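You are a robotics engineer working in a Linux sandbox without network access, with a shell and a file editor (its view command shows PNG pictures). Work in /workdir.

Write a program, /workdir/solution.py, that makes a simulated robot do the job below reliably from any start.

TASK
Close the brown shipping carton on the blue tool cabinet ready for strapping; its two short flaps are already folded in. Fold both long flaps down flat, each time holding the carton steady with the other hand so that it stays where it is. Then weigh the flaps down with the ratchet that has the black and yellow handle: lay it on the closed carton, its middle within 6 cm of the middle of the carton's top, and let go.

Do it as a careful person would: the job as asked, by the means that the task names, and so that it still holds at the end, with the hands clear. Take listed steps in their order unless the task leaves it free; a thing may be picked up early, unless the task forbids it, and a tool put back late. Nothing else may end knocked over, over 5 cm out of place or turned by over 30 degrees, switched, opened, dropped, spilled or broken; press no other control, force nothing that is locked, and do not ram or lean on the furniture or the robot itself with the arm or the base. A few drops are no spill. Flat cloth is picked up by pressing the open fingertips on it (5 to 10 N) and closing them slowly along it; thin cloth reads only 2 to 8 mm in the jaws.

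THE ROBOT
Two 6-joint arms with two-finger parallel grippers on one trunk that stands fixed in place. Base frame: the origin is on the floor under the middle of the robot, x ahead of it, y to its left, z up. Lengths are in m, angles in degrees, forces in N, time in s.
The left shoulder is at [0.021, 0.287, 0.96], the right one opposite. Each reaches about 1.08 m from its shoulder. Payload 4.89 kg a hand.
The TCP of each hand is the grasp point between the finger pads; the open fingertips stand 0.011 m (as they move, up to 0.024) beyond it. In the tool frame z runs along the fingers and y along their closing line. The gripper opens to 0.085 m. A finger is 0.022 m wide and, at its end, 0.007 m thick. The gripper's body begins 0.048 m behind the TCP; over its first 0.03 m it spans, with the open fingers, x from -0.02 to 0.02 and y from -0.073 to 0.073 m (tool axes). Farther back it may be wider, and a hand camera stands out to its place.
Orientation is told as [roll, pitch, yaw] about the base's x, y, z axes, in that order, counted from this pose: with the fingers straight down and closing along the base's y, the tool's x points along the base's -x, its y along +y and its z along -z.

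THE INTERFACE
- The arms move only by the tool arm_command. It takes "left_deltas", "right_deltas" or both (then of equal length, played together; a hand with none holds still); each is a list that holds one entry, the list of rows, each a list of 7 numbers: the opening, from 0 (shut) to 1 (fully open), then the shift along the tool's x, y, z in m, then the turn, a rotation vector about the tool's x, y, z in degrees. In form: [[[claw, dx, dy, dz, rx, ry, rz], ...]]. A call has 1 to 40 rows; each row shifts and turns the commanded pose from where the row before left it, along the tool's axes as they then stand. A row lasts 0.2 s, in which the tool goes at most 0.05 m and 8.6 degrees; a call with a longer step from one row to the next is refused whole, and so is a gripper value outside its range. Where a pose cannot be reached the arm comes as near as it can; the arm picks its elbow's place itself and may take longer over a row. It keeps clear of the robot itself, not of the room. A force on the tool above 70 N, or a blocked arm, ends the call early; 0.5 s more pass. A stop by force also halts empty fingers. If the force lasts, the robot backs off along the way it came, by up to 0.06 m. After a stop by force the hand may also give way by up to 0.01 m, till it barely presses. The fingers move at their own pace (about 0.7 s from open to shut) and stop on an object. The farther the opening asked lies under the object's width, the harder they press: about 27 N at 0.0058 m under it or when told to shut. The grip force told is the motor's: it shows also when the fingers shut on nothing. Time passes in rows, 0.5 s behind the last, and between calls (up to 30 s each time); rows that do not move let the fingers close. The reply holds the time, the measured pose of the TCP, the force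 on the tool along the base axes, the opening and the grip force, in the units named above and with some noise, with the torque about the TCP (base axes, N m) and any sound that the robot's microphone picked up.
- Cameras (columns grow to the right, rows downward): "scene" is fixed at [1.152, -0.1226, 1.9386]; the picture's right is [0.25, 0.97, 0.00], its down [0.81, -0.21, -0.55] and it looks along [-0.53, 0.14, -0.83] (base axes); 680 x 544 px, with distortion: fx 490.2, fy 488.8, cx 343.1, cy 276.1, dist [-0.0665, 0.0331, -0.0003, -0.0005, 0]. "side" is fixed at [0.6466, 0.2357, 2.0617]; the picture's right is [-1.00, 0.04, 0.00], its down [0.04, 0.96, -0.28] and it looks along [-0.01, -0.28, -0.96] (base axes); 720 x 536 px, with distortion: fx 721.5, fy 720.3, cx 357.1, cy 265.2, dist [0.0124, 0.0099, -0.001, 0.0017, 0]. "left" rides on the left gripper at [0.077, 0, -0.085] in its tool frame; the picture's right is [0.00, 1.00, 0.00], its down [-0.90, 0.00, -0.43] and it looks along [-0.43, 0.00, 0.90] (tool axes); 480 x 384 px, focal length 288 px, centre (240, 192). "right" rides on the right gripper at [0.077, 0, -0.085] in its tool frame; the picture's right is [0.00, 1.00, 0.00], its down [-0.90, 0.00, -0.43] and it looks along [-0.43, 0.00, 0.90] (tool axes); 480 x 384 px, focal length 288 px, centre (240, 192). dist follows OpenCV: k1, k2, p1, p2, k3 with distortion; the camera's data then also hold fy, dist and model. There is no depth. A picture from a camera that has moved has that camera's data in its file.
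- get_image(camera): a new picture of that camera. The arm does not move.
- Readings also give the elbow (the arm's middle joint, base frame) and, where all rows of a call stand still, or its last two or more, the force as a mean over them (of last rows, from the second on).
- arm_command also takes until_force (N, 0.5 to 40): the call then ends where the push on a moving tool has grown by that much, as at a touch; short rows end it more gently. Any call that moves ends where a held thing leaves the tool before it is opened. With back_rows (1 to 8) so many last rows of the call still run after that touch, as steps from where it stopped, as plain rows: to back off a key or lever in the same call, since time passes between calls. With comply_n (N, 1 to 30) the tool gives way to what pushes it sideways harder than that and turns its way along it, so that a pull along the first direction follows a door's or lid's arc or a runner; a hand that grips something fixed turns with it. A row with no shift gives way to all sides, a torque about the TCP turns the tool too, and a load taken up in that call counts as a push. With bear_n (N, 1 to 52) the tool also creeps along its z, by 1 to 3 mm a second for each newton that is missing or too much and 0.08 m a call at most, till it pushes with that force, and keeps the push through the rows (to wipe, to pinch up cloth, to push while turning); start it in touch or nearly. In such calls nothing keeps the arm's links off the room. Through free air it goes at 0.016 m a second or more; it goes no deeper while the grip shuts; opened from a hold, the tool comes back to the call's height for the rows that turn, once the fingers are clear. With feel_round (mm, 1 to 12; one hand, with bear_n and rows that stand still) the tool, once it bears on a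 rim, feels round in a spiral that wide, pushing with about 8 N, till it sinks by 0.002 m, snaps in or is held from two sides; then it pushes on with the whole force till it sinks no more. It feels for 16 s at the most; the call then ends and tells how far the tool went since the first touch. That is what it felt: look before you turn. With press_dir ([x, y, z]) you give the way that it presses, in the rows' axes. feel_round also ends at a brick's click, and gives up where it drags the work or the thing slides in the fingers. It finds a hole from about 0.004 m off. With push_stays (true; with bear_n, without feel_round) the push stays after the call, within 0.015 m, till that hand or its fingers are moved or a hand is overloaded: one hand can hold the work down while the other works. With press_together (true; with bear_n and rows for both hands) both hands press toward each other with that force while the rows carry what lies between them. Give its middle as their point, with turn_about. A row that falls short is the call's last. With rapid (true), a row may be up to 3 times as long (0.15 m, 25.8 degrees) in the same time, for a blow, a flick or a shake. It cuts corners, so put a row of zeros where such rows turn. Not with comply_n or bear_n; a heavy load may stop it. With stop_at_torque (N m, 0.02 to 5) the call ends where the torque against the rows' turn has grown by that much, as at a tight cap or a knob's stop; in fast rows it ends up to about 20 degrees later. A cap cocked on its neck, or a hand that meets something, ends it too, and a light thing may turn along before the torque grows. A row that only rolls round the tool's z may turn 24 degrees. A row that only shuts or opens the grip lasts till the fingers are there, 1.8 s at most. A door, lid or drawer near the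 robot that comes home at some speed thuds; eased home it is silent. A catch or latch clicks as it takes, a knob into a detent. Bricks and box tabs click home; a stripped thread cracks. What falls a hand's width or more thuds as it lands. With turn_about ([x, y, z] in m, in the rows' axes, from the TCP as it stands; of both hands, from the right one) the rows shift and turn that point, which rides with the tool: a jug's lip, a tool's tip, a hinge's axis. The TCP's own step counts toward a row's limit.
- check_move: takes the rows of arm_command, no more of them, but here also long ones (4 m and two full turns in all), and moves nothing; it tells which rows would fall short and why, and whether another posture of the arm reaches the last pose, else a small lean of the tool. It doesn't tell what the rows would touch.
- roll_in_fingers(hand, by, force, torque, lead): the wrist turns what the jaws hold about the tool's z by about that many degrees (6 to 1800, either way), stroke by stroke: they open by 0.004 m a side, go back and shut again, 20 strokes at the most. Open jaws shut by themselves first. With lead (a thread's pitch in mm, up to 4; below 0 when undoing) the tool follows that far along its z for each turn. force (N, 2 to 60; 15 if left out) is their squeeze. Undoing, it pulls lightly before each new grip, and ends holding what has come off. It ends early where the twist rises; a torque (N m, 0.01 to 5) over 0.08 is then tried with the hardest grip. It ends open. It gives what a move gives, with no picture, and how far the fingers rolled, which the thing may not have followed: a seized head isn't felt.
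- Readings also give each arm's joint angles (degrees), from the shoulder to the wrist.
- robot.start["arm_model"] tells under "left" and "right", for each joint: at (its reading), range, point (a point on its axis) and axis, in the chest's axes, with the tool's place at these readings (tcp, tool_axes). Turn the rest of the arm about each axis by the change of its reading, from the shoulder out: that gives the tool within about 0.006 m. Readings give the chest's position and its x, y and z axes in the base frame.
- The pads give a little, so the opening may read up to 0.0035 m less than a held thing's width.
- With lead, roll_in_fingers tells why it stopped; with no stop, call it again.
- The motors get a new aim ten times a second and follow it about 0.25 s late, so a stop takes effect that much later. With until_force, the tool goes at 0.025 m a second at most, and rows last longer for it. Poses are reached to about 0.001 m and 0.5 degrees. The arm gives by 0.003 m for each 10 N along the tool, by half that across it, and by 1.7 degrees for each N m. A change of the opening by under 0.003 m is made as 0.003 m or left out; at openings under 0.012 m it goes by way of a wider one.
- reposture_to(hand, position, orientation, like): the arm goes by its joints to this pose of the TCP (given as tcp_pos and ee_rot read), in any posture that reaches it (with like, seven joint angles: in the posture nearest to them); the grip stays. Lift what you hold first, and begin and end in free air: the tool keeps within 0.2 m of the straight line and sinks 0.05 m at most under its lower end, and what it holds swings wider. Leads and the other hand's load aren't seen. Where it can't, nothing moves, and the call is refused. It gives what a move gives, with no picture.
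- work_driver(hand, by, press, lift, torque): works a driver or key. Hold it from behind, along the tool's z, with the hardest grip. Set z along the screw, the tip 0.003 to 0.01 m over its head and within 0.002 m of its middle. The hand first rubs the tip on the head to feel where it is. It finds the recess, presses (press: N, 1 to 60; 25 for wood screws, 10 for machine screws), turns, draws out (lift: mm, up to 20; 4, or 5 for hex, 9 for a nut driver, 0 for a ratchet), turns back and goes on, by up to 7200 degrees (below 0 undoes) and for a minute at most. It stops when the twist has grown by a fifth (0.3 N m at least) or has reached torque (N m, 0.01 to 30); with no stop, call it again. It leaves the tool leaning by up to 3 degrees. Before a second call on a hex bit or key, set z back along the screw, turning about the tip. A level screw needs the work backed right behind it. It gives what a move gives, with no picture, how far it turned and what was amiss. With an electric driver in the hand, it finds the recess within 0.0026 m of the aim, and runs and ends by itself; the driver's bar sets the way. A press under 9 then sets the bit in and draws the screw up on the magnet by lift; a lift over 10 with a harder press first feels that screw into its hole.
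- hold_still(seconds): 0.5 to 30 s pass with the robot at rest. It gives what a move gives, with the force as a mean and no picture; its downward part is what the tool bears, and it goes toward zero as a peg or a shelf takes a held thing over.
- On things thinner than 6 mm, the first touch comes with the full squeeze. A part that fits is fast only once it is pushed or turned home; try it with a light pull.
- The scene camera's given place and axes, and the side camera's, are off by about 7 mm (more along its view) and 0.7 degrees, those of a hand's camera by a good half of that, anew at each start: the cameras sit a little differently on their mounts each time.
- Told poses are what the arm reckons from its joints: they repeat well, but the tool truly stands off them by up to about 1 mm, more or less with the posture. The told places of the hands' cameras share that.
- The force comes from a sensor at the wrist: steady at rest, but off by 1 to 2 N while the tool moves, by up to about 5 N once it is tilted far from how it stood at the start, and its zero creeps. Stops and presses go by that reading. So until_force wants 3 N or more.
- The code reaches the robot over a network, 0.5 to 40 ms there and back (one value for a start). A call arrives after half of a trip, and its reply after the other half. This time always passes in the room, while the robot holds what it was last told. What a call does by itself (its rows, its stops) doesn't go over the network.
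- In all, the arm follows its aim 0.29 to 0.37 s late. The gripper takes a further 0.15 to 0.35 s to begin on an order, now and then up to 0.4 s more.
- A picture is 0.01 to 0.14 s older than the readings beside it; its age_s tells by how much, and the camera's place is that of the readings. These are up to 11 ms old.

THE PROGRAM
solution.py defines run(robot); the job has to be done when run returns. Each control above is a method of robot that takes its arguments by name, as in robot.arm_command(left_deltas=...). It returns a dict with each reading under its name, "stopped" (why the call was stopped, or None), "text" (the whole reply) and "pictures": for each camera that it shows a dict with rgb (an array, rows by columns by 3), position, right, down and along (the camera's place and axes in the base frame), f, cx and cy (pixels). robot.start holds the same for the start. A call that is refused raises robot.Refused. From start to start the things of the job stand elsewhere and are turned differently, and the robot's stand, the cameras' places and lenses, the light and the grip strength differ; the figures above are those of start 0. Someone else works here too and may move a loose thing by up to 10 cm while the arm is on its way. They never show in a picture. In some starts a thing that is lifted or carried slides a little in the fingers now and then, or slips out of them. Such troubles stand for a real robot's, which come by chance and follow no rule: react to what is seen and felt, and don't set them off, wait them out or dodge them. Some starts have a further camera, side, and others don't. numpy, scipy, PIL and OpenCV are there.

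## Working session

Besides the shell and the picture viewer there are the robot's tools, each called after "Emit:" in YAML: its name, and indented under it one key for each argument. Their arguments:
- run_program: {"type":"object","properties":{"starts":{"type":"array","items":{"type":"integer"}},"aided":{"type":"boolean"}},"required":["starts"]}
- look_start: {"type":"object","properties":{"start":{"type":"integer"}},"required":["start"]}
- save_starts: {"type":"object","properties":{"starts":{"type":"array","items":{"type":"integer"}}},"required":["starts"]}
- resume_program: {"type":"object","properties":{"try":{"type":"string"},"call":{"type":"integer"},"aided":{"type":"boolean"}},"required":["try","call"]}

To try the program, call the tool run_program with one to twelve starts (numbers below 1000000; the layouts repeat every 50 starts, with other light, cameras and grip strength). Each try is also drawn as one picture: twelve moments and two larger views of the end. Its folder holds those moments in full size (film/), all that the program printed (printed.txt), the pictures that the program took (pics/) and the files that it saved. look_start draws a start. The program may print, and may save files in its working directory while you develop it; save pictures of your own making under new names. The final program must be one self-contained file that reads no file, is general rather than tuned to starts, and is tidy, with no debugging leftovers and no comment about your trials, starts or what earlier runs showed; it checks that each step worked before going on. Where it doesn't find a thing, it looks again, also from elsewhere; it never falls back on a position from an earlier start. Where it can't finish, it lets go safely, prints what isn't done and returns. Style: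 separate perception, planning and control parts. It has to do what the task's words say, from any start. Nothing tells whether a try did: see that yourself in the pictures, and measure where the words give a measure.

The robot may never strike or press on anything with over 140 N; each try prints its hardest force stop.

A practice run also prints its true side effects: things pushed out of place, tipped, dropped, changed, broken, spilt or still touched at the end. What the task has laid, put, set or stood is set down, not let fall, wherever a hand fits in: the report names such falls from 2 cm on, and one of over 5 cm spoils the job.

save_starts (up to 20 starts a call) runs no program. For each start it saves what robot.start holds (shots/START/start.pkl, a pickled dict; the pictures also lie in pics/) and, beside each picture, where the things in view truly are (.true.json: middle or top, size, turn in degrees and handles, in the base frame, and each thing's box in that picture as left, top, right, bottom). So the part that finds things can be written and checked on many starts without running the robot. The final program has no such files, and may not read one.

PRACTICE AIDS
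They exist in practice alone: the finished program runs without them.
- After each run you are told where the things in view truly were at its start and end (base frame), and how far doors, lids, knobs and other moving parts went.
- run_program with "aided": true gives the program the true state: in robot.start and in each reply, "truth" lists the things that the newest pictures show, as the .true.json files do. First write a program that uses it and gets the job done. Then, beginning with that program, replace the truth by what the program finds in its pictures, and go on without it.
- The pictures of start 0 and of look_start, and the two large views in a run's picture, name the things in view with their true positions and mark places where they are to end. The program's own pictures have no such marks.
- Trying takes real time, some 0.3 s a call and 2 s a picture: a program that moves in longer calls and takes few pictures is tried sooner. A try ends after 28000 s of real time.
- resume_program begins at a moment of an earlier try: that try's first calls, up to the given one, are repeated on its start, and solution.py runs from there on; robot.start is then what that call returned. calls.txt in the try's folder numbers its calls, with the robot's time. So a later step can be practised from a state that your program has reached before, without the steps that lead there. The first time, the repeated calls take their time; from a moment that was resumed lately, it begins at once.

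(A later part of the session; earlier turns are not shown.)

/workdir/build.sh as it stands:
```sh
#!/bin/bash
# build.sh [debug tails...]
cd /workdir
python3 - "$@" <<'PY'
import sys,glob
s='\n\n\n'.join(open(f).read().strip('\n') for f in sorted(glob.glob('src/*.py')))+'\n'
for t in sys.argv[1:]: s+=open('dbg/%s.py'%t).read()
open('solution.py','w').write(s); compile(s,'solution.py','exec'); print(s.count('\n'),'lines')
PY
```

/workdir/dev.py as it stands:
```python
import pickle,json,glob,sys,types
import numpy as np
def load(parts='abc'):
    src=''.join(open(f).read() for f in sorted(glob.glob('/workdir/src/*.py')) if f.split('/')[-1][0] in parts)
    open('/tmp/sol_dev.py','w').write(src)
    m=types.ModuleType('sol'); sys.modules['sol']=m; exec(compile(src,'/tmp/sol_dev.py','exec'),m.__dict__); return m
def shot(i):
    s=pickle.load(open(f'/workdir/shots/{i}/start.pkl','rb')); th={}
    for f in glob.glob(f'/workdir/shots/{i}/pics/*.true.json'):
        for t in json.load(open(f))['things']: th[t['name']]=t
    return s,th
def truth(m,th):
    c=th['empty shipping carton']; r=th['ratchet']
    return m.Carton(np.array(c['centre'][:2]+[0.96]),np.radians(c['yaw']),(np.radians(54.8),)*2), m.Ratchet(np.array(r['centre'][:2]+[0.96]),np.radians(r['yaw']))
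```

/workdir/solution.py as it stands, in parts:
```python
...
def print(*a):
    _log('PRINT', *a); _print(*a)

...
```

Emit:
run_program:
  starts: [25,28,29,31,32,33,35,37,38]
  aided: true

```text
start 25: the program ran to its end; ended at 193 s after 92 calls; force stops 0; side effects: none; picture: runs/027_start25/film.png
truly, at the start (base frame, m): empty shipping carton middle [0.663, -0.166, 1.051], turned -175.0 degrees; empty shipping carton front flap middle [0.656, -0.086, 1.192], turned to -35.2 degrees (shut -90.0, open 60.0); empty shipping carton back flap middle [0.67, -0.245, 1.192], turned to -35.2 degrees (shut -90.0, open 60.0); ratchet middle [0.652, 0.178, 0.976], turned -58.0 degrees; empty shipping carton right flap middle [0.557, -0.174, 1.142], turned to -90.0 degrees (shut -90.0, open 60.0)
truly, at the end (base frame, m): empty shipping carton middle [0.665, -0.167, 1.051], turned -175.0 degrees; empty shipping carton front flap middle [0.66, -0.111, 1.147], turned to -90.0 degrees (shut -90.0, open 60.0); empty shipping carton back flap middle [0.67, -0.223, 1.147], turned to -90.0 degrees (shut -90.0, open 60.0); ratchet middle [0.667, -0.161, 1.165], turned -85.0 degrees; empty shipping carton right flap middle [0.559, -0.177, 1.142], turned to -90.0 degrees (shut -90.0, open 60.0)
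truly, parts that move: empty shipping carton front flap turns from -90 (shut) to 60 (open) degrees: -35.2 at the start, -90 to -35.2 on the way, -90 at the end; empty shipping carton back flap turns from -90 (shut) to 60 (open) degrees: -35.2 at the start, -90 to -35.2 on the way, -90 at the end; empty shipping carton right flap turns from -90 (shut) to 60 (open) degrees: -90 at the start, -90 to -90 on the way, -90 at the end; empty shipping carton left flap turns from -90 (shut) to 60 (open) degrees: -90 at the start, -90 to -90 on the way, -90 at the end; top tool cabinet drawer slides from 0 (shut) to 375 (open) mm: 0 at the start, 0 to 0 on the way, 0 at the end
Done: the carton is closed and the ratchet lies on it.

start 28: the program ran to its end; ended at 178 s after 92 calls; force stops 0; side effects: none; picture: runs/027_start28/film.png
truly, at the start (base frame, m): empty shipping carton middle [0.6, 0.109, 1.051], turned 0.0 degrees; empty shipping carton front flap middle [0.6, 0.029, 1.192], turned to -35.2 degrees (shut -90.0, open 60.0); empty shipping carton back flap middle [0.6, 0.189, 1.192], turned to -35.2 degrees (shut -90.0, open 60.0); ratchet middle [0.682, -0.122, 0.976], turned -84.0 degrees; empty shipping carton left flap middle [0.494, 0.109, 1.142], turned to -90.0 degrees (shut -90.0, open 60.0); aluminium block middle [0.54, 0.109, 1.016], turned -90.0 degrees; spanner middle [0.45, -0.141, 0.964], turned -90.0 degrees; empty shipping carton right flap middle [0.706, 0.109, 1.142], turned to -90.0 degrees (shut -90.0, open 60.0)
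truly, at the end (base frame, m): empty shipping carton middle [0.602, 0.109, 1.051], turned 0.0 degrees; empty shipping carton front flap middle [0.602, 0.052, 1.147], turned to -90.0 degrees (shut -90.0, open 60.0); empty shipping carton back flap middle [0.602, 0.165, 1.147], turned to -90.0 degrees (shut -90.0, open 60.0); ratchet middle [0.604, 0.101, 1.165], turned -90.0 degrees; empty shipping carton left flap middle [0.496, 0.109, 1.142], turned to -90.0 degrees (shut -90.0, open 60.0)
truly, parts that move: empty shipping carton front flap turns from -90 (shut) to 60 (open) degrees: -35.2 at the start, -90 to -35.2 on the way, -90 at the end; empty shipping carton back flap turns from -90 (shut) to 60 (open) degrees: -35.2 at the start, -90 to -35.2 on the way, -90 at the end; empty shipping carton left flap turns from -90 (shut) to 60 (open) degrees: -90 at the start, -90 to -90 on the way, -90 at the end; empty shipping carton right flap turns from -90 (shut) to 60 (open) degrees: -90 at the start, -90 to -90 on the way, -90 at the end; top tool cabinet drawer slides from 0 (shut) to 375 (open) mm: 0 at the start, 0 to 0 on the way, 0 at the end; second tool cabinet drawer slides from 0 (shut) to 375 (open) mm: 0 at the start, 0 to 0 on the way, 0 at the end; third tool cabinet drawer slides from 0 (shut) to 375 (open) mm: 0 at the start, 0 to 0 on the way, 0 at the end; fourth tool cabinet drawer slides from 0 (shut) to 375 (open) mm: 0 at the start, 0 to 0 on the way, 0 at the end
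Done: the carton is closed and the ratchet lies on it.

start 29: the program ran to its end; ended at 219 s after 104 calls; force stops 0; side effects: none; picture: runs/027_start29/film.png
truly, at the start (base frame, m): empty shipping carton middle [0.658, -0.131, 1.051], turned 80.0 degrees; empty shipping carton front flap middle [0.737, -0.144, 1.192], turned to -35.2 degrees (shut -90.0, open 60.0); empty shipping carton back flap middle [0.579, -0.118, 1.192], turned to -35.2 degrees (shut -90.0, open 60.0); ratchet middle [0.65, 0.135, 0.976], turned 154.0 degrees; empty shipping carton left flap middle [0.64, -0.235, 1.142], turned to -90.0 degrees (shut -90.0, open 60.0); empty shipping carton right flap middle [0.676, -0.027, 1.142], turned to -90.0 degrees (shut -90.0, open 60.0); aluminium block middle [0.648, -0.19, 1.016], turned -10.0 degrees
truly, at the end (base frame, m): empty shipping carton middle [0.659, -0.133, 1.051], turned 80.0 degrees; empty shipping carton front flap middle [0.715, -0.142, 1.147], turned to -90.0 degrees (shut -90.0, open 60.0); empty shipping carton back flap middle [0.603, -0.123, 1.147], turned to -90.0 degrees (shut -90.0, open 60.0); ratchet middle [0.657, -0.133, 1.165], turned 170.0 degrees; empty shipping carton left flap middle [0.641, -0.237, 1.142], turned to -90.0 degrees (shut -90.0, open 60.0); spray bottle trigger middle [0.526, 0.564, 1.105], turned to -0.0 degrees (shut 0.0, open 20.0)
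truly, parts that move: empty shipping carton front flap turns from -90 (shut) to 60 (open) degrees: -35.2 at the start, -90 to -35.2 on the way, -90 at the end; empty shipping carton back flap turns from -90 (shut) to 60 (open) degrees: -35.2 at the start, -90 to -35.2 on the way, -90 at the end; empty shipping carton left flap turns from -90 (shut) to 60 (open) degrees: -90 at the start, -90 to -90 on the way, -90 at the end; empty shipping carton right flap turns from -90 (shut) to 60 (open) degrees: -90 at the start, -90 to -90 on the way, -90 at the end; spray bottle trigger turns from 0 (shut) to 20 (open) degrees: -0 at the start, -0 to -0 on the way, -0 at the end; top tool cabinet drawer slides from 0 (shut) to 375 (open) mm: 0 at the start, 0 to 0 on the way, 0 at the end
Setback: the ratchet does not show where it lay.
Done: the carton is closed and the ratchet lies on it.

start 31: the program ran to its end; ended at 190 s after 92 calls; force stops 0; side effects: none; picture: runs/027_start31/film.png
truly, at the start (base frame, m): empty shipping carton middle [0.64, -0.135, 1.051], turned -96.0 degrees; empty shipping carton front flap middle [0.56, -0.126, 1.192], turned to -35.2 degrees (shut -90.0, open 60.0); empty shipping carton back flap middle [0.72, -0.144, 1.192], turned to -35.2 degrees (shut -90.0, open 60.0); ratchet middle [0.675, 0.207, 0.976], turned 160.0 degrees; empty shipping carton left flap middle [0.652, -0.03, 1.142], turned to -90.0 degrees (shut -90.0, open 60.0); empty shipping carton right flap middle [0.628, -0.24, 1.142], turned to -90.0 degrees (shut -90.0, open 60.0)
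truly, at the end (base frame, m): empty shipping carton middle [0.641, -0.136, 1.051], turned -96.0 degrees; empty shipping carton front flap middle [0.584, -0.13, 1.147], turned to -90.0 degrees (shut -90.0, open 60.0); empty shipping carton back flap middle [0.697, -0.143, 1.147], turned to -90.0 degrees (shut -90.0, open 60.0); ratchet middle [0.648, -0.134, 1.165], turned 173.0 degrees; empty shipping carton right flap middle [0.629, -0.242, 1.142], turned to -90.0 degrees (shut -90.0, open 60.0)
truly, parts that move: empty shipping carton front flap turns from -90 (shut) to 60 (open) degrees: -35.2 at the start, -90 to -35.2 on the way, -90 at the end; empty shipping carton back flap turns from -90 (shut) to 60 (open) degrees: -35.2 at the start, -90 to -35.2 on the way, -90 at the end; empty shipping carton left flap turns from -90 (shut) to 60 (open) degrees: -90 at the start, -90 to -90 on the way, -90 at the end; empty shipping carton right flap turns from -90 (shut) to 60 (open) degrees: -90 at the start, -90 to -90 on the way, -90 at the end; top tool cabinet drawer slides from 0 (shut) to 375 (open) mm: 0 at the start, 0 to 0 on the way, 0 at the end; spray bottle trigger turns from 0 (shut) to 20 (open) degrees: -0 at the start, -0 to -0 on the way, -0 at the end
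Done: the carton is closed and the ratchet lies on it.

start 32: the program ran to its end; ended at 191 s after 92 calls; force stops 0; side effects: none; picture: runs/027_start32/film.png
truly, at the start (base frame, m): empty shipping carton middle [0.673, -0.168, 1.051], turned -8.0 degrees; empty shipping carton front flap middle [0.662, -0.247, 1.192], turned to -35.2 degrees (shut -90.0, open 60.0); empty shipping carton back flap middle [0.684, -0.088, 1.192], turned to -35.2 degrees (shut -90.0, open 60.0); ratchet middle [0.489, 0.161, 0.976], turned -46.0 degrees; empty shipping carton left flap middle [0.568, -0.153, 1.142], turned to -90.0 degrees (shut -90.0, open 60.0); aluminium block middle [0.614, -0.16, 1.016], turned -98.0 degrees
truly, at the end (base frame, m): empty shipping carton middle [0.674, -0.168, 1.051], turned -8.0 degrees; empty shipping carton front flap middle [0.667, -0.224, 1.147], turned to -90.0 degrees (shut -90.0, open 60.0); empty shipping carton back flap middle [0.682, -0.112, 1.147], turned to -90.0 degrees (shut -90.0, open 60.0); ratchet middle [0.677, -0.166, 1.165], turned -98.0 degrees; empty shipping carton left flap middle [0.569, -0.154, 1.142], turned to -90.0 degrees (shut -90.0, open 60.0)
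truly, parts that move: empty shipping carton front flap turns from -90 (shut) to 60 (open) degrees: -35.2 at the start, -90 to -35.2 on the way, -90 at the end; empty shipping carton back flap turns from -90 (shut) to 60 (open) degrees: -35.2 at the start, -90 to -35.2 on the way, -90 at the end; empty shipping carton left flap turns from -90 (shut) to 60 (open) degrees: -90 at the start, -90 to -90 on the way, -90 at the end; empty shipping carton right flap turns from -90 (shut) to 60 (open) degrees: -90 at the start, -90 to -90 on the way, -90 at the end; top tool cabinet drawer slides from 0 (shut) to 375 (open) mm: 0 at the start, 0 to 0 on the way, 0 at the end; second tool cabinet drawer slides from 0 (shut) to 375 (open) mm: 0 at the start, 0 to 0 on the way, 0 at the end; third tool cabinet drawer slides from 0 (shut) to 375 (open) mm: 0 at the start, 0 to 0 on the way, 0 at the end
Done: the carton is closed and the ratchet lies on it.

start 33: the program ran to its end; ended at 187 s after 92 calls; force stops 0; side effects: none; picture: runs/027_start33/film.png
truly, at the start (base frame, m): empty shipping carton middle [0.665, 0.152, 1.051], turned 176.0 degrees; empty shipping carton front flap middle [0.67, 0.232, 1.192], turned to -35.2 degrees (shut -90.0, open 60.0); empty shipping carton back flap middle [0.66, 0.072, 1.192], turned to -35.2 degrees (shut -90.0, open 60.0); ratchet middle [0.69, -0.16, 0.976], turned -128.0 degrees; empty shipping carton right flap middle [0.559, 0.159, 1.142], turned to -90.0 degrees (shut -90.0, open 60.0); spanner middle [0.45, -0.131, 0.964], turned -90.0 degrees; aluminium block middle [0.605, 0.156, 1.016], turned 86.0 degrees
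truly, at the end (base frame, m): empty shipping carton middle [0.667, 0.153, 1.051], turned 176.0 degrees; empty shipping carton front flap middle [0.67, 0.209, 1.147], turned to -90.0 degrees (shut -90.0, open 60.0); empty shipping carton back flap middle [0.663, 0.097, 1.147], turned to -90.0 degrees (shut -90.0, open 60.0); ratchet middle [0.669, 0.152, 1.165], turned -114.0 degrees; empty shipping carton right flap middle [0.561, 0.16, 1.142], turned to -90.0 degrees (shut -90.0, open 60.0)
truly, parts that move: empty shipping carton front flap turns from -90 (shut) to 60 (open) degrees: -35.2 at the start, -90 to -35.2 on the way, -90 at the end; empty shipping carton back flap turns from -90 (shut) to 60 (open) degrees: -35.2 at the start, -90 to -35.2 on the way, -90 at the end; empty shipping carton right flap turns from -90 (shut) to 60 (open) degrees: -90 at the start, -90 to -90 on the way, -90 at the end; empty shipping carton left flap turns from -90 (shut) to 60 (open) degrees: -90 at the start, -90 to -90 on the way, -90 at the end; top tool cabinet drawer slides from 0 (shut) to 375 (open) mm: 0 at the start, 0 to 0 on the way, 0 at the end; second tool cabinet drawer slides from 0 (shut) to 375 (open) mm: 0 at the start, 0 to 0 on the way, 0 at the end; third tool cabinet drawer slides from 0 (shut) to 375 (open) mm: 0 at the start, 0 to 0 on the way, 0 at the end
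Done: the carton is closed and the ratchet lies on it.

start 35: the program ran to its end; ended at 189 s after 93 calls; force stops 0; side effects: none; picture: runs/027_start35/film.png
truly, at the start (base frame, m): empty shipping carton middle [0.693, 0.131, 1.051], turned -166.0 degrees; empty shipping carton front flap middle [0.674, 0.209, 1.192], turned to -35.2 degrees (shut -90.0, open 60.0); empty shipping carton back flap middle [0.712, 0.053, 1.192], turned to -35.2 degrees (shut -90.0, open 60.0); ratchet middle [0.745, -0.198, 0.976], turned 108.0 degrees; empty shipping carton right flap middle [0.59, 0.106, 1.142], turned to -90.0 degrees (shut -90.0, open 60.0); spanner middle [0.5, -0.151, 0.964], turned -90.0 degrees
truly, at the end (base frame, m): empty shipping carton middle [0.696, 0.131, 1.051], turned -166.0 degrees; empty shipping carton front flap middle [0.682, 0.186, 1.147], turned to -90.0 degrees (shut -90.0, open 60.0); empty shipping carton back flap middle [0.709, 0.076, 1.147], turned to -90.0 degrees (shut -90.0, open 60.0); ratchet middle [0.7, 0.132, 1.165], turned -116.0 degrees; empty shipping carton right flap middle [0.593, 0.106, 1.142], turned to -90.0 degrees (shut -90.0, open 60.0)
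truly, parts that move: empty shipping carton front flap turns from -90 (shut) to 60 (open) degrees: -35.2 at the start, -90 to -35.2 on the way, -90 at the end; empty shipping carton back flap turns from -90 (shut) to 60 (open) degrees: -35.2 at the start, -90 to -35.2 on the way, -90 at the end; empty shipping carton right flap turns from -90 (shut) to 60 (open) degrees: -90 at the start, -90 to -90 on the way, -90 at the end; top tool cabinet drawer slides from 0 (shut) to 375 (open) mm: 0 at the start, 0 to 0 on the way, 0 at the end; empty shipping carton left flap turns from -90 (shut) to 60 (open) degrees: -90 at the start, -90 to -90 on the way, -90 at the end; second tool cabinet drawer slides from 0 (shut) to 375 (open) mm: 0 at the start, 0 to 0 on the way, 0 at the end; spray bottle trigger turns from 0 (shut) to 20 (open) degrees: -0 at the start, -0 to -0 on the way, -0 at the end; third tool cabinet drawer slides from 0 (shut) to 375 (open) mm: 0 at the start, 0 to 0 on the way, 0 at the end
Done: the carton is closed and the ratchet lies on it.

start 37: the program ran to its end; ended at 190 s after 92 calls; force stops 0; side effects: none; picture: runs/027_start37/film.png
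truly, at the start (base frame, m): empty shipping carton middle [0.7, -0.225, 1.051], turned 180.0 degrees; empty shipping carton front flap middle [0.7, -0.145, 1.192], turned to -35.2 degrees (shut -90.0, open 60.0); empty shipping carton back flap middle [0.7, -0.305, 1.192], turned to -35.2 degrees (shut -90.0, open 60.0); ratchet middle [0.652, 0.168, 0.976], turned -135.0 degrees; empty shipping carton right flap middle [0.594, -0.225, 1.142], turned to -90.0 degrees (shut -90.0, open 60.0); aluminium block middle [0.64, -0.225, 1.016], turned 90.0 degrees
truly, at the end (base frame, m): empty shipping carton middle [0.702, -0.224, 1.051], turned 180.0 degrees; empty shipping carton front flap middle [0.702, -0.167, 1.147], turned to -90.0 degrees (shut -90.0, open 60.0); empty shipping carton back flap middle [0.702, -0.28, 1.147], turned to -90.0 degrees (shut -90.0, open 60.0); ratchet middle [0.702, -0.22, 1.165], turned -90.0 degrees; empty shipping carton right flap middle [0.596, -0.223, 1.142], turned to -90.0 degrees (shut -90.0, open 60.0)
truly, parts that move: empty shipping carton front flap turns from -90 (shut) to 60 (open) degrees: -35.2 at the start, -90 to -35.2 on the way, -90 at the end; empty shipping carton back flap turns from -90 (shut) to 60 (open) degrees: -35.2 at the start, -90 to -35.2 on the way, -90 at the end; empty shipping carton right flap turns from -90 (shut) to 60 (open) degrees: -90 at the start, -90 to -90 on the way, -90 at the end; empty shipping carton left flap turns from -90 (shut) to 60 (open) degrees: -90 at the start, -90 to -90 on the way, -90 at the end; top tool cabinet drawer slides from 0 (shut) to 375 (open) mm: 0 at the start, 0 to 0 on the way, 0 at the end
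Done: the carton is closed and the ratchet lies on it.

start 38: the program ran to its end; ended at 191 s after 92 calls; force stops 0; side effects: none; picture: runs/027_start38/film.png
truly, at the start (base frame, m): empty shipping carton middle [0.699, -0.146, 1.051], turned -157.0 degrees; empty shipping carton front flap middle [0.668, -0.072, 1.192], turned to -35.2 degrees (shut -90.0, open 60.0); empty shipping carton back flap middle [0.73, -0.22, 1.192], turned to -35.2 degrees (shut -90.0, open 60.0); ratchet middle [0.528, 0.194, 0.976], turned -51.0 degrees; empty shipping carton right flap middle [0.601, -0.187, 1.142], turned to -90.0 degrees (shut -90.0, open 60.0)
truly, at the end (base frame, m): empty shipping carton middle [0.701, -0.146, 1.051], turned -157.0 degrees; empty shipping carton front flap middle [0.679, -0.094, 1.147], turned to -90.0 degrees (shut -90.0, open 60.0); empty shipping carton back flap middle [0.723, -0.198, 1.147], turned to -90.0 degrees (shut -90.0, open 60.0); ratchet middle [0.704, -0.146, 1.165], turned -66.0 degrees; empty shipping carton right flap middle [0.604, -0.188, 1.142], turned to -90.0 degrees (shut -90.0, open 60.0)
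truly, parts that move: empty shipping carton front flap turns from -90 (shut) to 60 (open) degrees: -35.2 at the start, -90 to -35.2 on the way, -90 at the end; empty shipping carton back flap turns from -90 (shut) to 60 (open) degrees: -35.2 at the start, -90 to -35.2 on the way, -90 at the end; empty shipping carton right flap turns from -90 (shut) to 60 (open) degrees: -90 at the start, -90 to -90 on the way, -90 at the end; empty shipping carton left flap turns from -90 (shut) to 60 (open) degrees: -90 at the start, -90 to -90 on the way, -90 at the end; top tool cabinet drawer slides from 0 (shut) to 375 (open) mm: 0 at the start, 0 to 0 on the way, 0 at the end; second tool cabinet drawer slides from 0 (shut) to 375 (open) mm: 0 at the start, 0 to 0 on the way, 0 at the end; third tool cabinet drawer slides from 0 (shut) to 375 (open) mm: 0 at the start, 0 to 0 on the way, 0 at the end
Done: the carton is closed and the ratchet lies on it.
```

```bash
cd /workdir; python3 lg.py 027; for s in 25 28 29 31 32 33 35 37 38; do grep survey runs/027_start$s/log.txt | sed 's/.*agr/agr/; s/\] \[.*/]/' | tr -s ' ' | tr '\n' ';' | cut -c1-330; echo; done
```

```text
25 | r t54 seat -3,0 F 5.0,7.8 >3.3,7.5 lv -0.5 | l t45 seat 5,1 F 4.6,6.7 >2.0,8.8 lv -0.7 R[ 0.5 -0.8 -0.1] c4.1 c4.0 **Done: the carton is closed and the rat
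28 | l t54 seat -3,5 F 4.4,7.5 >2.3,9.7 lv -0.9 | r t45 seat -2,1 F 6.4,6.0 >2.6,8.0 lv 0.2 R[-2.7 -3.4 -0.2] c1.7 c2.1 **Done: the carton is closed and the rat
29 | l t54 seat -1,4 F 3.2,8.0 >1.4,7.7 lv -0.2 | l t45 seat 3,1 F 5.4,6.7 >2.2,8.7 lv 0.0 R[ 0.4 -2.4 -0. ] c30.1 **the ratchet does not show where it lay R[ 0.6 -3.4 0.3] c1.5 c2.2 **Done: the carton is closed and the rat
31 | l t54 seat 3,3 F 3.5,8.8 >2.1,8.6 lv -0.7 | l t45 seat -3,1 F 3.1,8.7 >2.0,9.1 lv 0.3 R[ 4.6 -1.2 0.3] c3.7 c3.4 **Done: the carton is closed and the rat
32 | l t54 seat -3,1 F 4.7,7.2 >2.6,7.0 lv -0.1 | r t45 seat -3,0 F 5.4,6.2 >2.1,8.7 lv -0.1 R[ 3. -1.3 0.4] c6.3 c5.4 **Done: the carton is closed and the rat
33 | l t54 seat -4,0 F 5.2,6.0 >2.2,8.7 lv -0.6 | r t45 seat -1,1 F 5.0,7.3 >2.7,7.4 lv -0.4 R[-1.6 1.7 -0.2] c3.7 c4.2 **Done: the carton is closed and the rat
35 | r t54 seat -7,4 F 5.5,8.0 >1.7,8.2 lv 0.1 | l t45 seat -4,1 F 5.6,7.6 >2.4,7.4 lv 0.4 R[-0.5 -2.5 0.3] c0.7 c1.0 **Done: the carton is closed and the rat
37 | l t54 seat 0,1 F 4.1,6.8 >3.4,8.2 lv -1.0 | r t45 seat 4,1 F 4.2,7.5 >2.4,7.5 lv -0.3 R[ 3.3 3.4 -0.5] c5.9 c4.1 **Done: the carton is closed and the rat
38 | r t54 seat -2,-1 F 4.8,6.5 >1.1,9.0 lv -0.6 | l t45 seat -2,1 F 4.0,7.4 >1.9,7.8 lv 0.6 R[ 1.7 -1.6 -0.4] c0.3 c0.6 **Done: the carton is closed and the rat
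agr 1.00 err [ 3.6 2.8 -3.5 -0.1];agr 0.98 err [ 2.1 4.5 -0.6 0.1];agr 0.98 err [ 2.5 4. -2.5 -0.1];agr 0.97 err [ 2.1 4.5 -2.1 -0.1];agr 0.99 err [ 2.1 5.6 -0.5 -0.1];agr 0.96 err [ 1.3 3.9 -0.5 -0. ];agr 0.96 err [ 0.6 3.4 -0.5 0.2];agr 0.98 err [ 1.5 5.1 -0.7 0.3];agr 0.90 err [ 4. 3.8 -0.7 0.2];agr 0.96 err [ 1.6 5.3 -0.7 0.

agr 0.99 err [ 1.6 -3.3 -4.9 -0.9];agr 0.97 err [ 3.4 -4.8 -4.6 -1. ];agr 0.97 err [ 5.6 -3.6 -4.3 -0.4];agr 0.96 err [ 5.4 -4.1 -4. -0.5];agr 0.97 err [ 2. -5.5 -0.9 -0.5];agr 0.97 err [ 2.2 -5.9 -0.9 -0.5];agr 0.98 err [ 1.8 -5.1 -0.9 -0.5];agr 0.96 err [ 2.1 -5. 0.2 -0.4];agr 0.88 err [ 3.6 -2.5 0.2 -0.4];agr 0.94 err [ 2.2 -

agr 0.99 err [ 2.4 -0.6 -4.3 0.4];agr 0.93 err [-2.1 -0.1 -2.4 -0.1];agr 0.92 err [-1.4 1.1 -1. 0.3];agr 0.93 err [ 0.9 1.1 -2.1 -0.1];agr 0.95 err [-3.4 0.2 -0.2 -0.1];agr 0.95 err [-2.8 0.8 -0.2 -0.5];agr 0.92 err [-2.6 0.3 -0.2 -0.4];agr 0.96 err [-2.2 0.5 -0. -0.3];agr 0.96 err [-2.2 0.4 -0. -0.3];agr 0.88 err [-1.3 2.8 -0. 

agr 0.97 err [ 1.7 2.4 -2. -0.3];agr 0.93 err [ 2.9 2.2 -3.5 -0.4];agr 0.91 err [ 1.5 1.7 -3.1 -0.2];agr 0.94 err [ 3.2 2.2 -3.1 -0.7];agr 0.97 err [ 2.7 2.3 -0.7 -0.3];agr 0.96 err [-1.8 0.2 -0.7 -0.6];agr 0.91 err [-1.5 0.1 -0.7 -0.7];agr 0.99 err [ 2.3 2. 0.3 -0.4];agr 0.97 err [ 2.8 2.4 0.3 -0.6];agr 0.98 err [ 2.1 1.8 0.3 -

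agr 1.00 err [ 7.5 0.8 -6.2 0.2];agr 0.98 err [ 3.4 -1.2 -0.8 0.4];agr 0.94 err [ 4.8 3.8 -2.4 0.8];agr 0.94 err [ 5. 4.7 -2. 0.6];agr 0.98 err [ 2.9 -1.7 -0.1 0.4];agr 0.97 err [ 1.4 0.7 -0.1 0.4];agr 0.97 err [ 0.8 1. -0.1 0.4];agr 0.97 err [ 2.9 -0.8 -0.1 0.2];agr 0.89 err [ 1.2 0.9 -0.1 0.5];agr 0.96 err [ 3. -0.7 -0.1 0.2];

agr 0.99 err [ 5.1 0.5 -2.4 0.3];agr 0.98 err [ 4.5 1.2 -0.4 0. ];agr 0.97 err [ 2.9 -1.2 2.2 0.3];agr 0.95 err [ 2.8 -1.7 2.3 0.3];agr 0.97 err [ 4.9 0.1 -0.6 0.4];agr 0.95 err [ 4.8 0.7 -0.6 0.2];agr 0.96 err [ 4.2 1.2 -0.6 -0.1];agr 0.97 err [ 3.4 0.4 -0.4 0. ];agr 0.90 err [ 3.4 1.1 -0.4 0.2];agr 0.96 err [ 3.5 0.3 -0.4 0. ]

agr 1.00 err [ 7.5 2.2 -8.8 -0.8];agr 0.98 err [ 5.6 1.4 -3.1 -0.5];agr 0.97 err [ 6.8 0.9 -3.5 -0.8];agr 0.95 err [ 7.1 2.1 -3.5 -0.7];agr 0.97 err [ 4.5 2.3 0.1 -0.3];agr 0.97 err [ 0.9 10.3 0.1 -0.4];agr 0.95 err [-0.1 10.4 0.1 -0.6];agr 0.97 err [ 4. 2.7 0.4 -0.5];agr 0.86 err [ 6.1 5. 0.4 -0.3];agr 0.96 err [ 3.8 3.1 0.4 -0

agr 0.99 err [ 3.3 -3.1 0.3 0.2];agr 0.98 err [ 0.8 -4.9 -0.2 0.2];agr 0.95 err [4.6 1.2 0.4 0.3];agr 0.94 err [4.4 1.2 0.6 0.4];agr 0.99 err [-0.2 -5.3 -1. 0.3];agr 0.95 err [-0.6 -3.3 -1. 0.1];agr 0.95 err [ 0. -4.1 -1. -0.2];agr 0.99 err [ 0.5 -3.6 -0.3 0. ];agr 0.89 err [-0.2 0.3 -0.3 -0. ];agr 0.98 err [ 0.5 -3.7 -0.3 0. ];

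agr 0.99 err [ 4.8 -0.3 1.8 -0.5];agr 0.98 err [ 3.9 -1. 1.9 -0.5];agr 0.96 err [ 1.1 0.6 3.7 -0.6];agr 0.95 err [-0.2 1.3 3.6 -0.5];agr 0.99 err [ 3.8 -0.7 -0.6 -0.3];agr 0.95 err [ 5.2 1.7 -0.6 -0.1];agr 0.95 err [ 4.3 1.9 -0.6 0.1];agr 0.99 err [ 3.4 -1.9 0.6 0. ];agr 0.96 err [ 3.1 -4.3 0.6 -0.1];agr 0.97 err [ 3.6 -1.7 0.6 
```

View /workdir/runs/027_start29/film.png

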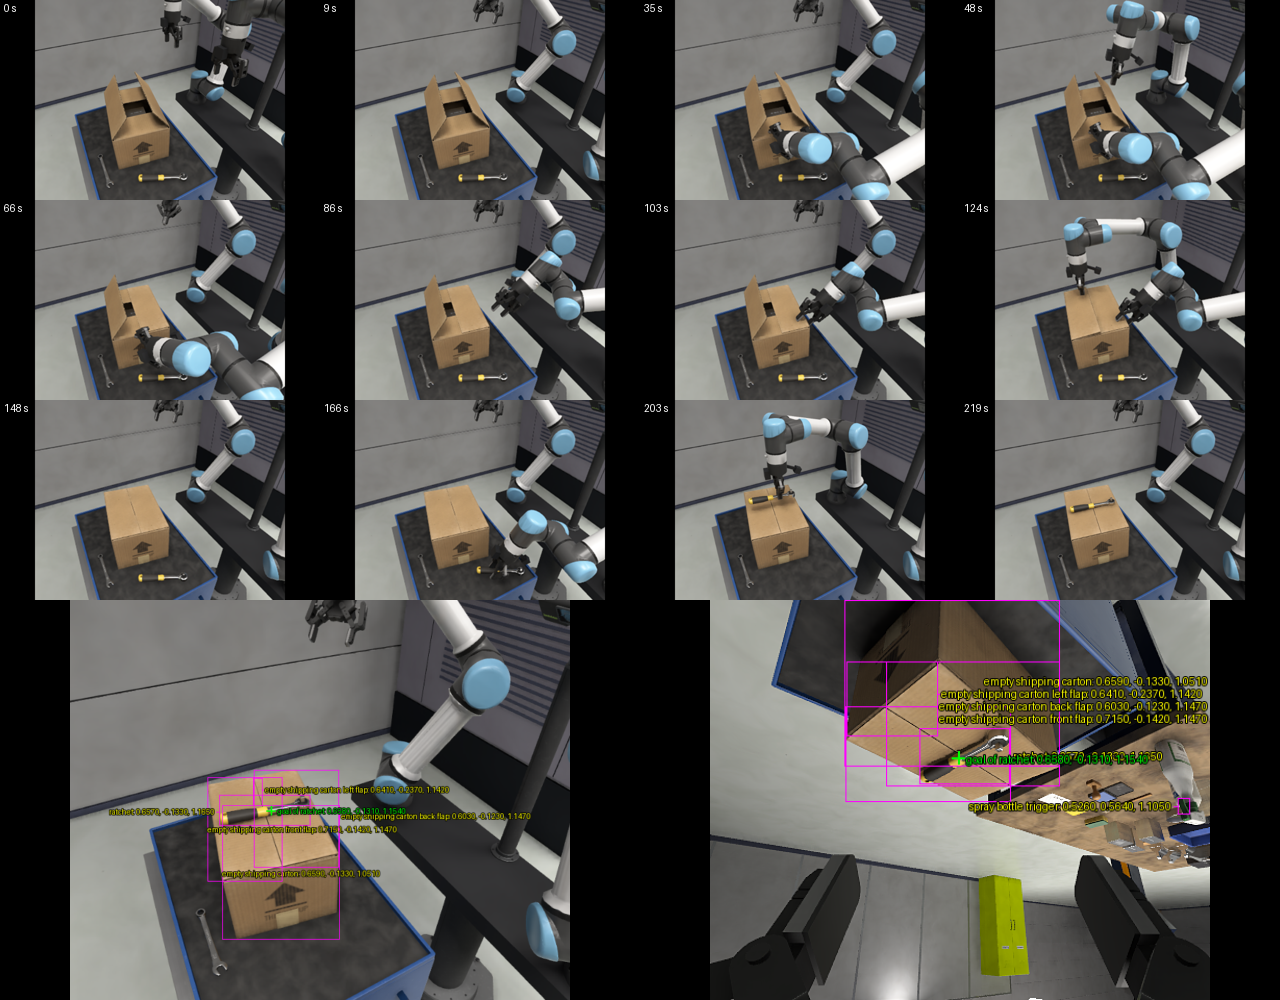

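```bash
cd /workdir; ./build.sh; awk 'length>110{print FILENAME":"FNR": "length}' src/*.py; python3 -m pyflakes solution.py 2>&1 | head; python3 - <<'E'
import re,ast
s=open('/workdir/solution.py').read(); t=ast.parse(s)
names=set()
for n in ast.walk(t):
    if isinstance(n,(ast.FunctionDef,ast.ClassDef)): names.add(n.name)
    if isinstance(n,ast.Name) and isinstance(n.ctx,ast.Store): names.add(n.id)
    if isinstance(n,ast.Attribute) and isinstance(n.ctx,ast.Store): names.add(n.attr)
    if isinstance(n,ast.arg): names.add(n.arg)
    if isinstance(n,ast.alias): names.add(n.asname or n.name)
print([n for n in names if len(re.findall(r'\b'+re.escape(n)+r'\b',s))<2])
for f in ast.walk(t):
    if isinstance(f,ast.FunctionDef):
        st={n.id for n in ast.walk(f) if isinstance(n,ast.Name) and isinstance(n.ctx,ast.Store)}|{a.arg for a in f.args.args}
        ld={n.id for n in ast.walk(f) if isinstance(n,ast.Name) and isinstance(n.ctx,ast.Load)}
        u=st-ld-{'_','self'}
        if u: print(f.name,u)
E
grep -n "\.camera\b" solution.py; cat t_plan.py; cat dbg/heldtest.py
```

```text
1345 lines
src/a_head.py:126: 113
src/a_head.py:192: 111
src/b_see.py:148: 112
src/b_see.py:149: 112
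src/b_see.py:169: 111
src/b_see.py:257: 122
src/b_see.py:259: 117
src/c_plan.py:160: 111
src/c_plan.py:180: 111
src/c_plan.py:355: 113
src/c_plan.py:372: 112
src/c_plan.py:381: 113
src/c_plan.py:392: 112
src/c_plan.py:399: 112
src/d_control.py:77: 115
src/d_control.py:104: 112
src/d_control.py:326: 114
python3.13: No module named pyflakes
['run']
221:        self.camera = camera
import dev,time,sys,numpy as np
m=dev.load('ac'); np.set_printoptions(precision=2,suppress=True,linewidth=200)
def f(p): return '(%.2f %.2f t%d y%d)'%(*p[:2],np.degrees(np.hypot(*p[3:5])),np.degrees(p[5]))
for i in (map(int,sys.argv[1:]) if len(sys.argv)>1 else range(40)):
    s,th=dev.shot(i); c,r=dev.truth(m,th); P=m.Planner(s)
    cur={h:np.r_[s[h+'_tcp_pos'],0,0,0] for h in m.HANDS}; bad=[]
    def go(h,goal,c,o=0.085,tag=''):
        w=P.route(h,cur[h],goal,o,c,P.arms[m.OTHER[h]].spheres(cur[m.OTHER[h]],0.085))
        if w is None: bad.append(tag)
        cur[h]=goal
    oth=lambda:{h:P.arms[m.OTHER[h]].spheres(cur[m.OTHER[h]],0.085) for h in m.HANDS}
    for h in m.HANDS: go(h,P.watch(h,c,c.top),c,tag='watch')
    txt=''; t=time.time()
    while c.standing():
        pl=P.closings(c,oth())
        if not pl: txt+='NONE'; break
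        hold,fold=pl[0]
        go(hold.hand,hold.entry,c,0.055,'hold'); cur[hold.hand]=hold.ready
        go(fold.hand,fold.arc[0],c,0,'fold'); c=c.with_rise(fold.side,0); cur[fold.hand]=m.shifted(fold.flat,0.05*m.UP); cur[hold.hand]=hold.entry
        txt+=' %d'%len(pl)+hold.hand[0]+f(hold.ready)+f(fold.flat)
        for h in (fold.hand,hold.hand): go(h,P.watch(h,c,c.top),c,tag='back')
    c=m.replace(c,rises=(0,0)); t1=time.time()-t
    t=time.time(); x=next(P.transfers(r,c,oth()),None); t2=time.time()-t
    lk=P.looks(r.point(-0.04,0),c,oth())
    if x:
        lk=[l for l in lk if l[0]==x.hand]
        go(x.hand,lk[0][1],c,tag='look'); go(x.hand,m.shifted(x.pick,m.HOVER*m.UP),c,0.042,'hover')
        cur[x.hand]=m.shifted(x.place,0.06*m.UP); go(x.hand,P.watch(x.hand,c,c.top),c,tag='end')
        txt+=' T'+x.hand[0]+f(x.pick)+f(x.place)
    else: txt+=' NOT'
    print(i,'%.0f %.0f'%(t1,t2),txt,bad or '')

def _back_off(self):
    while self.ways_out:
        hand, (opening, pose) = self.ways_out.popitem()
        if abs(opening - HOLD_OPENING - 0.006) < 1e-6:
            r = self.rig.follow(hand, [pose], CARRY_STEP); _log('PRINT heldtest', bool(r))
        self.rig.set_opening(hand, opening)
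        self.rig.follow(hand, [pose], CARRY_STEP)
Job.back_off = _back_off
```

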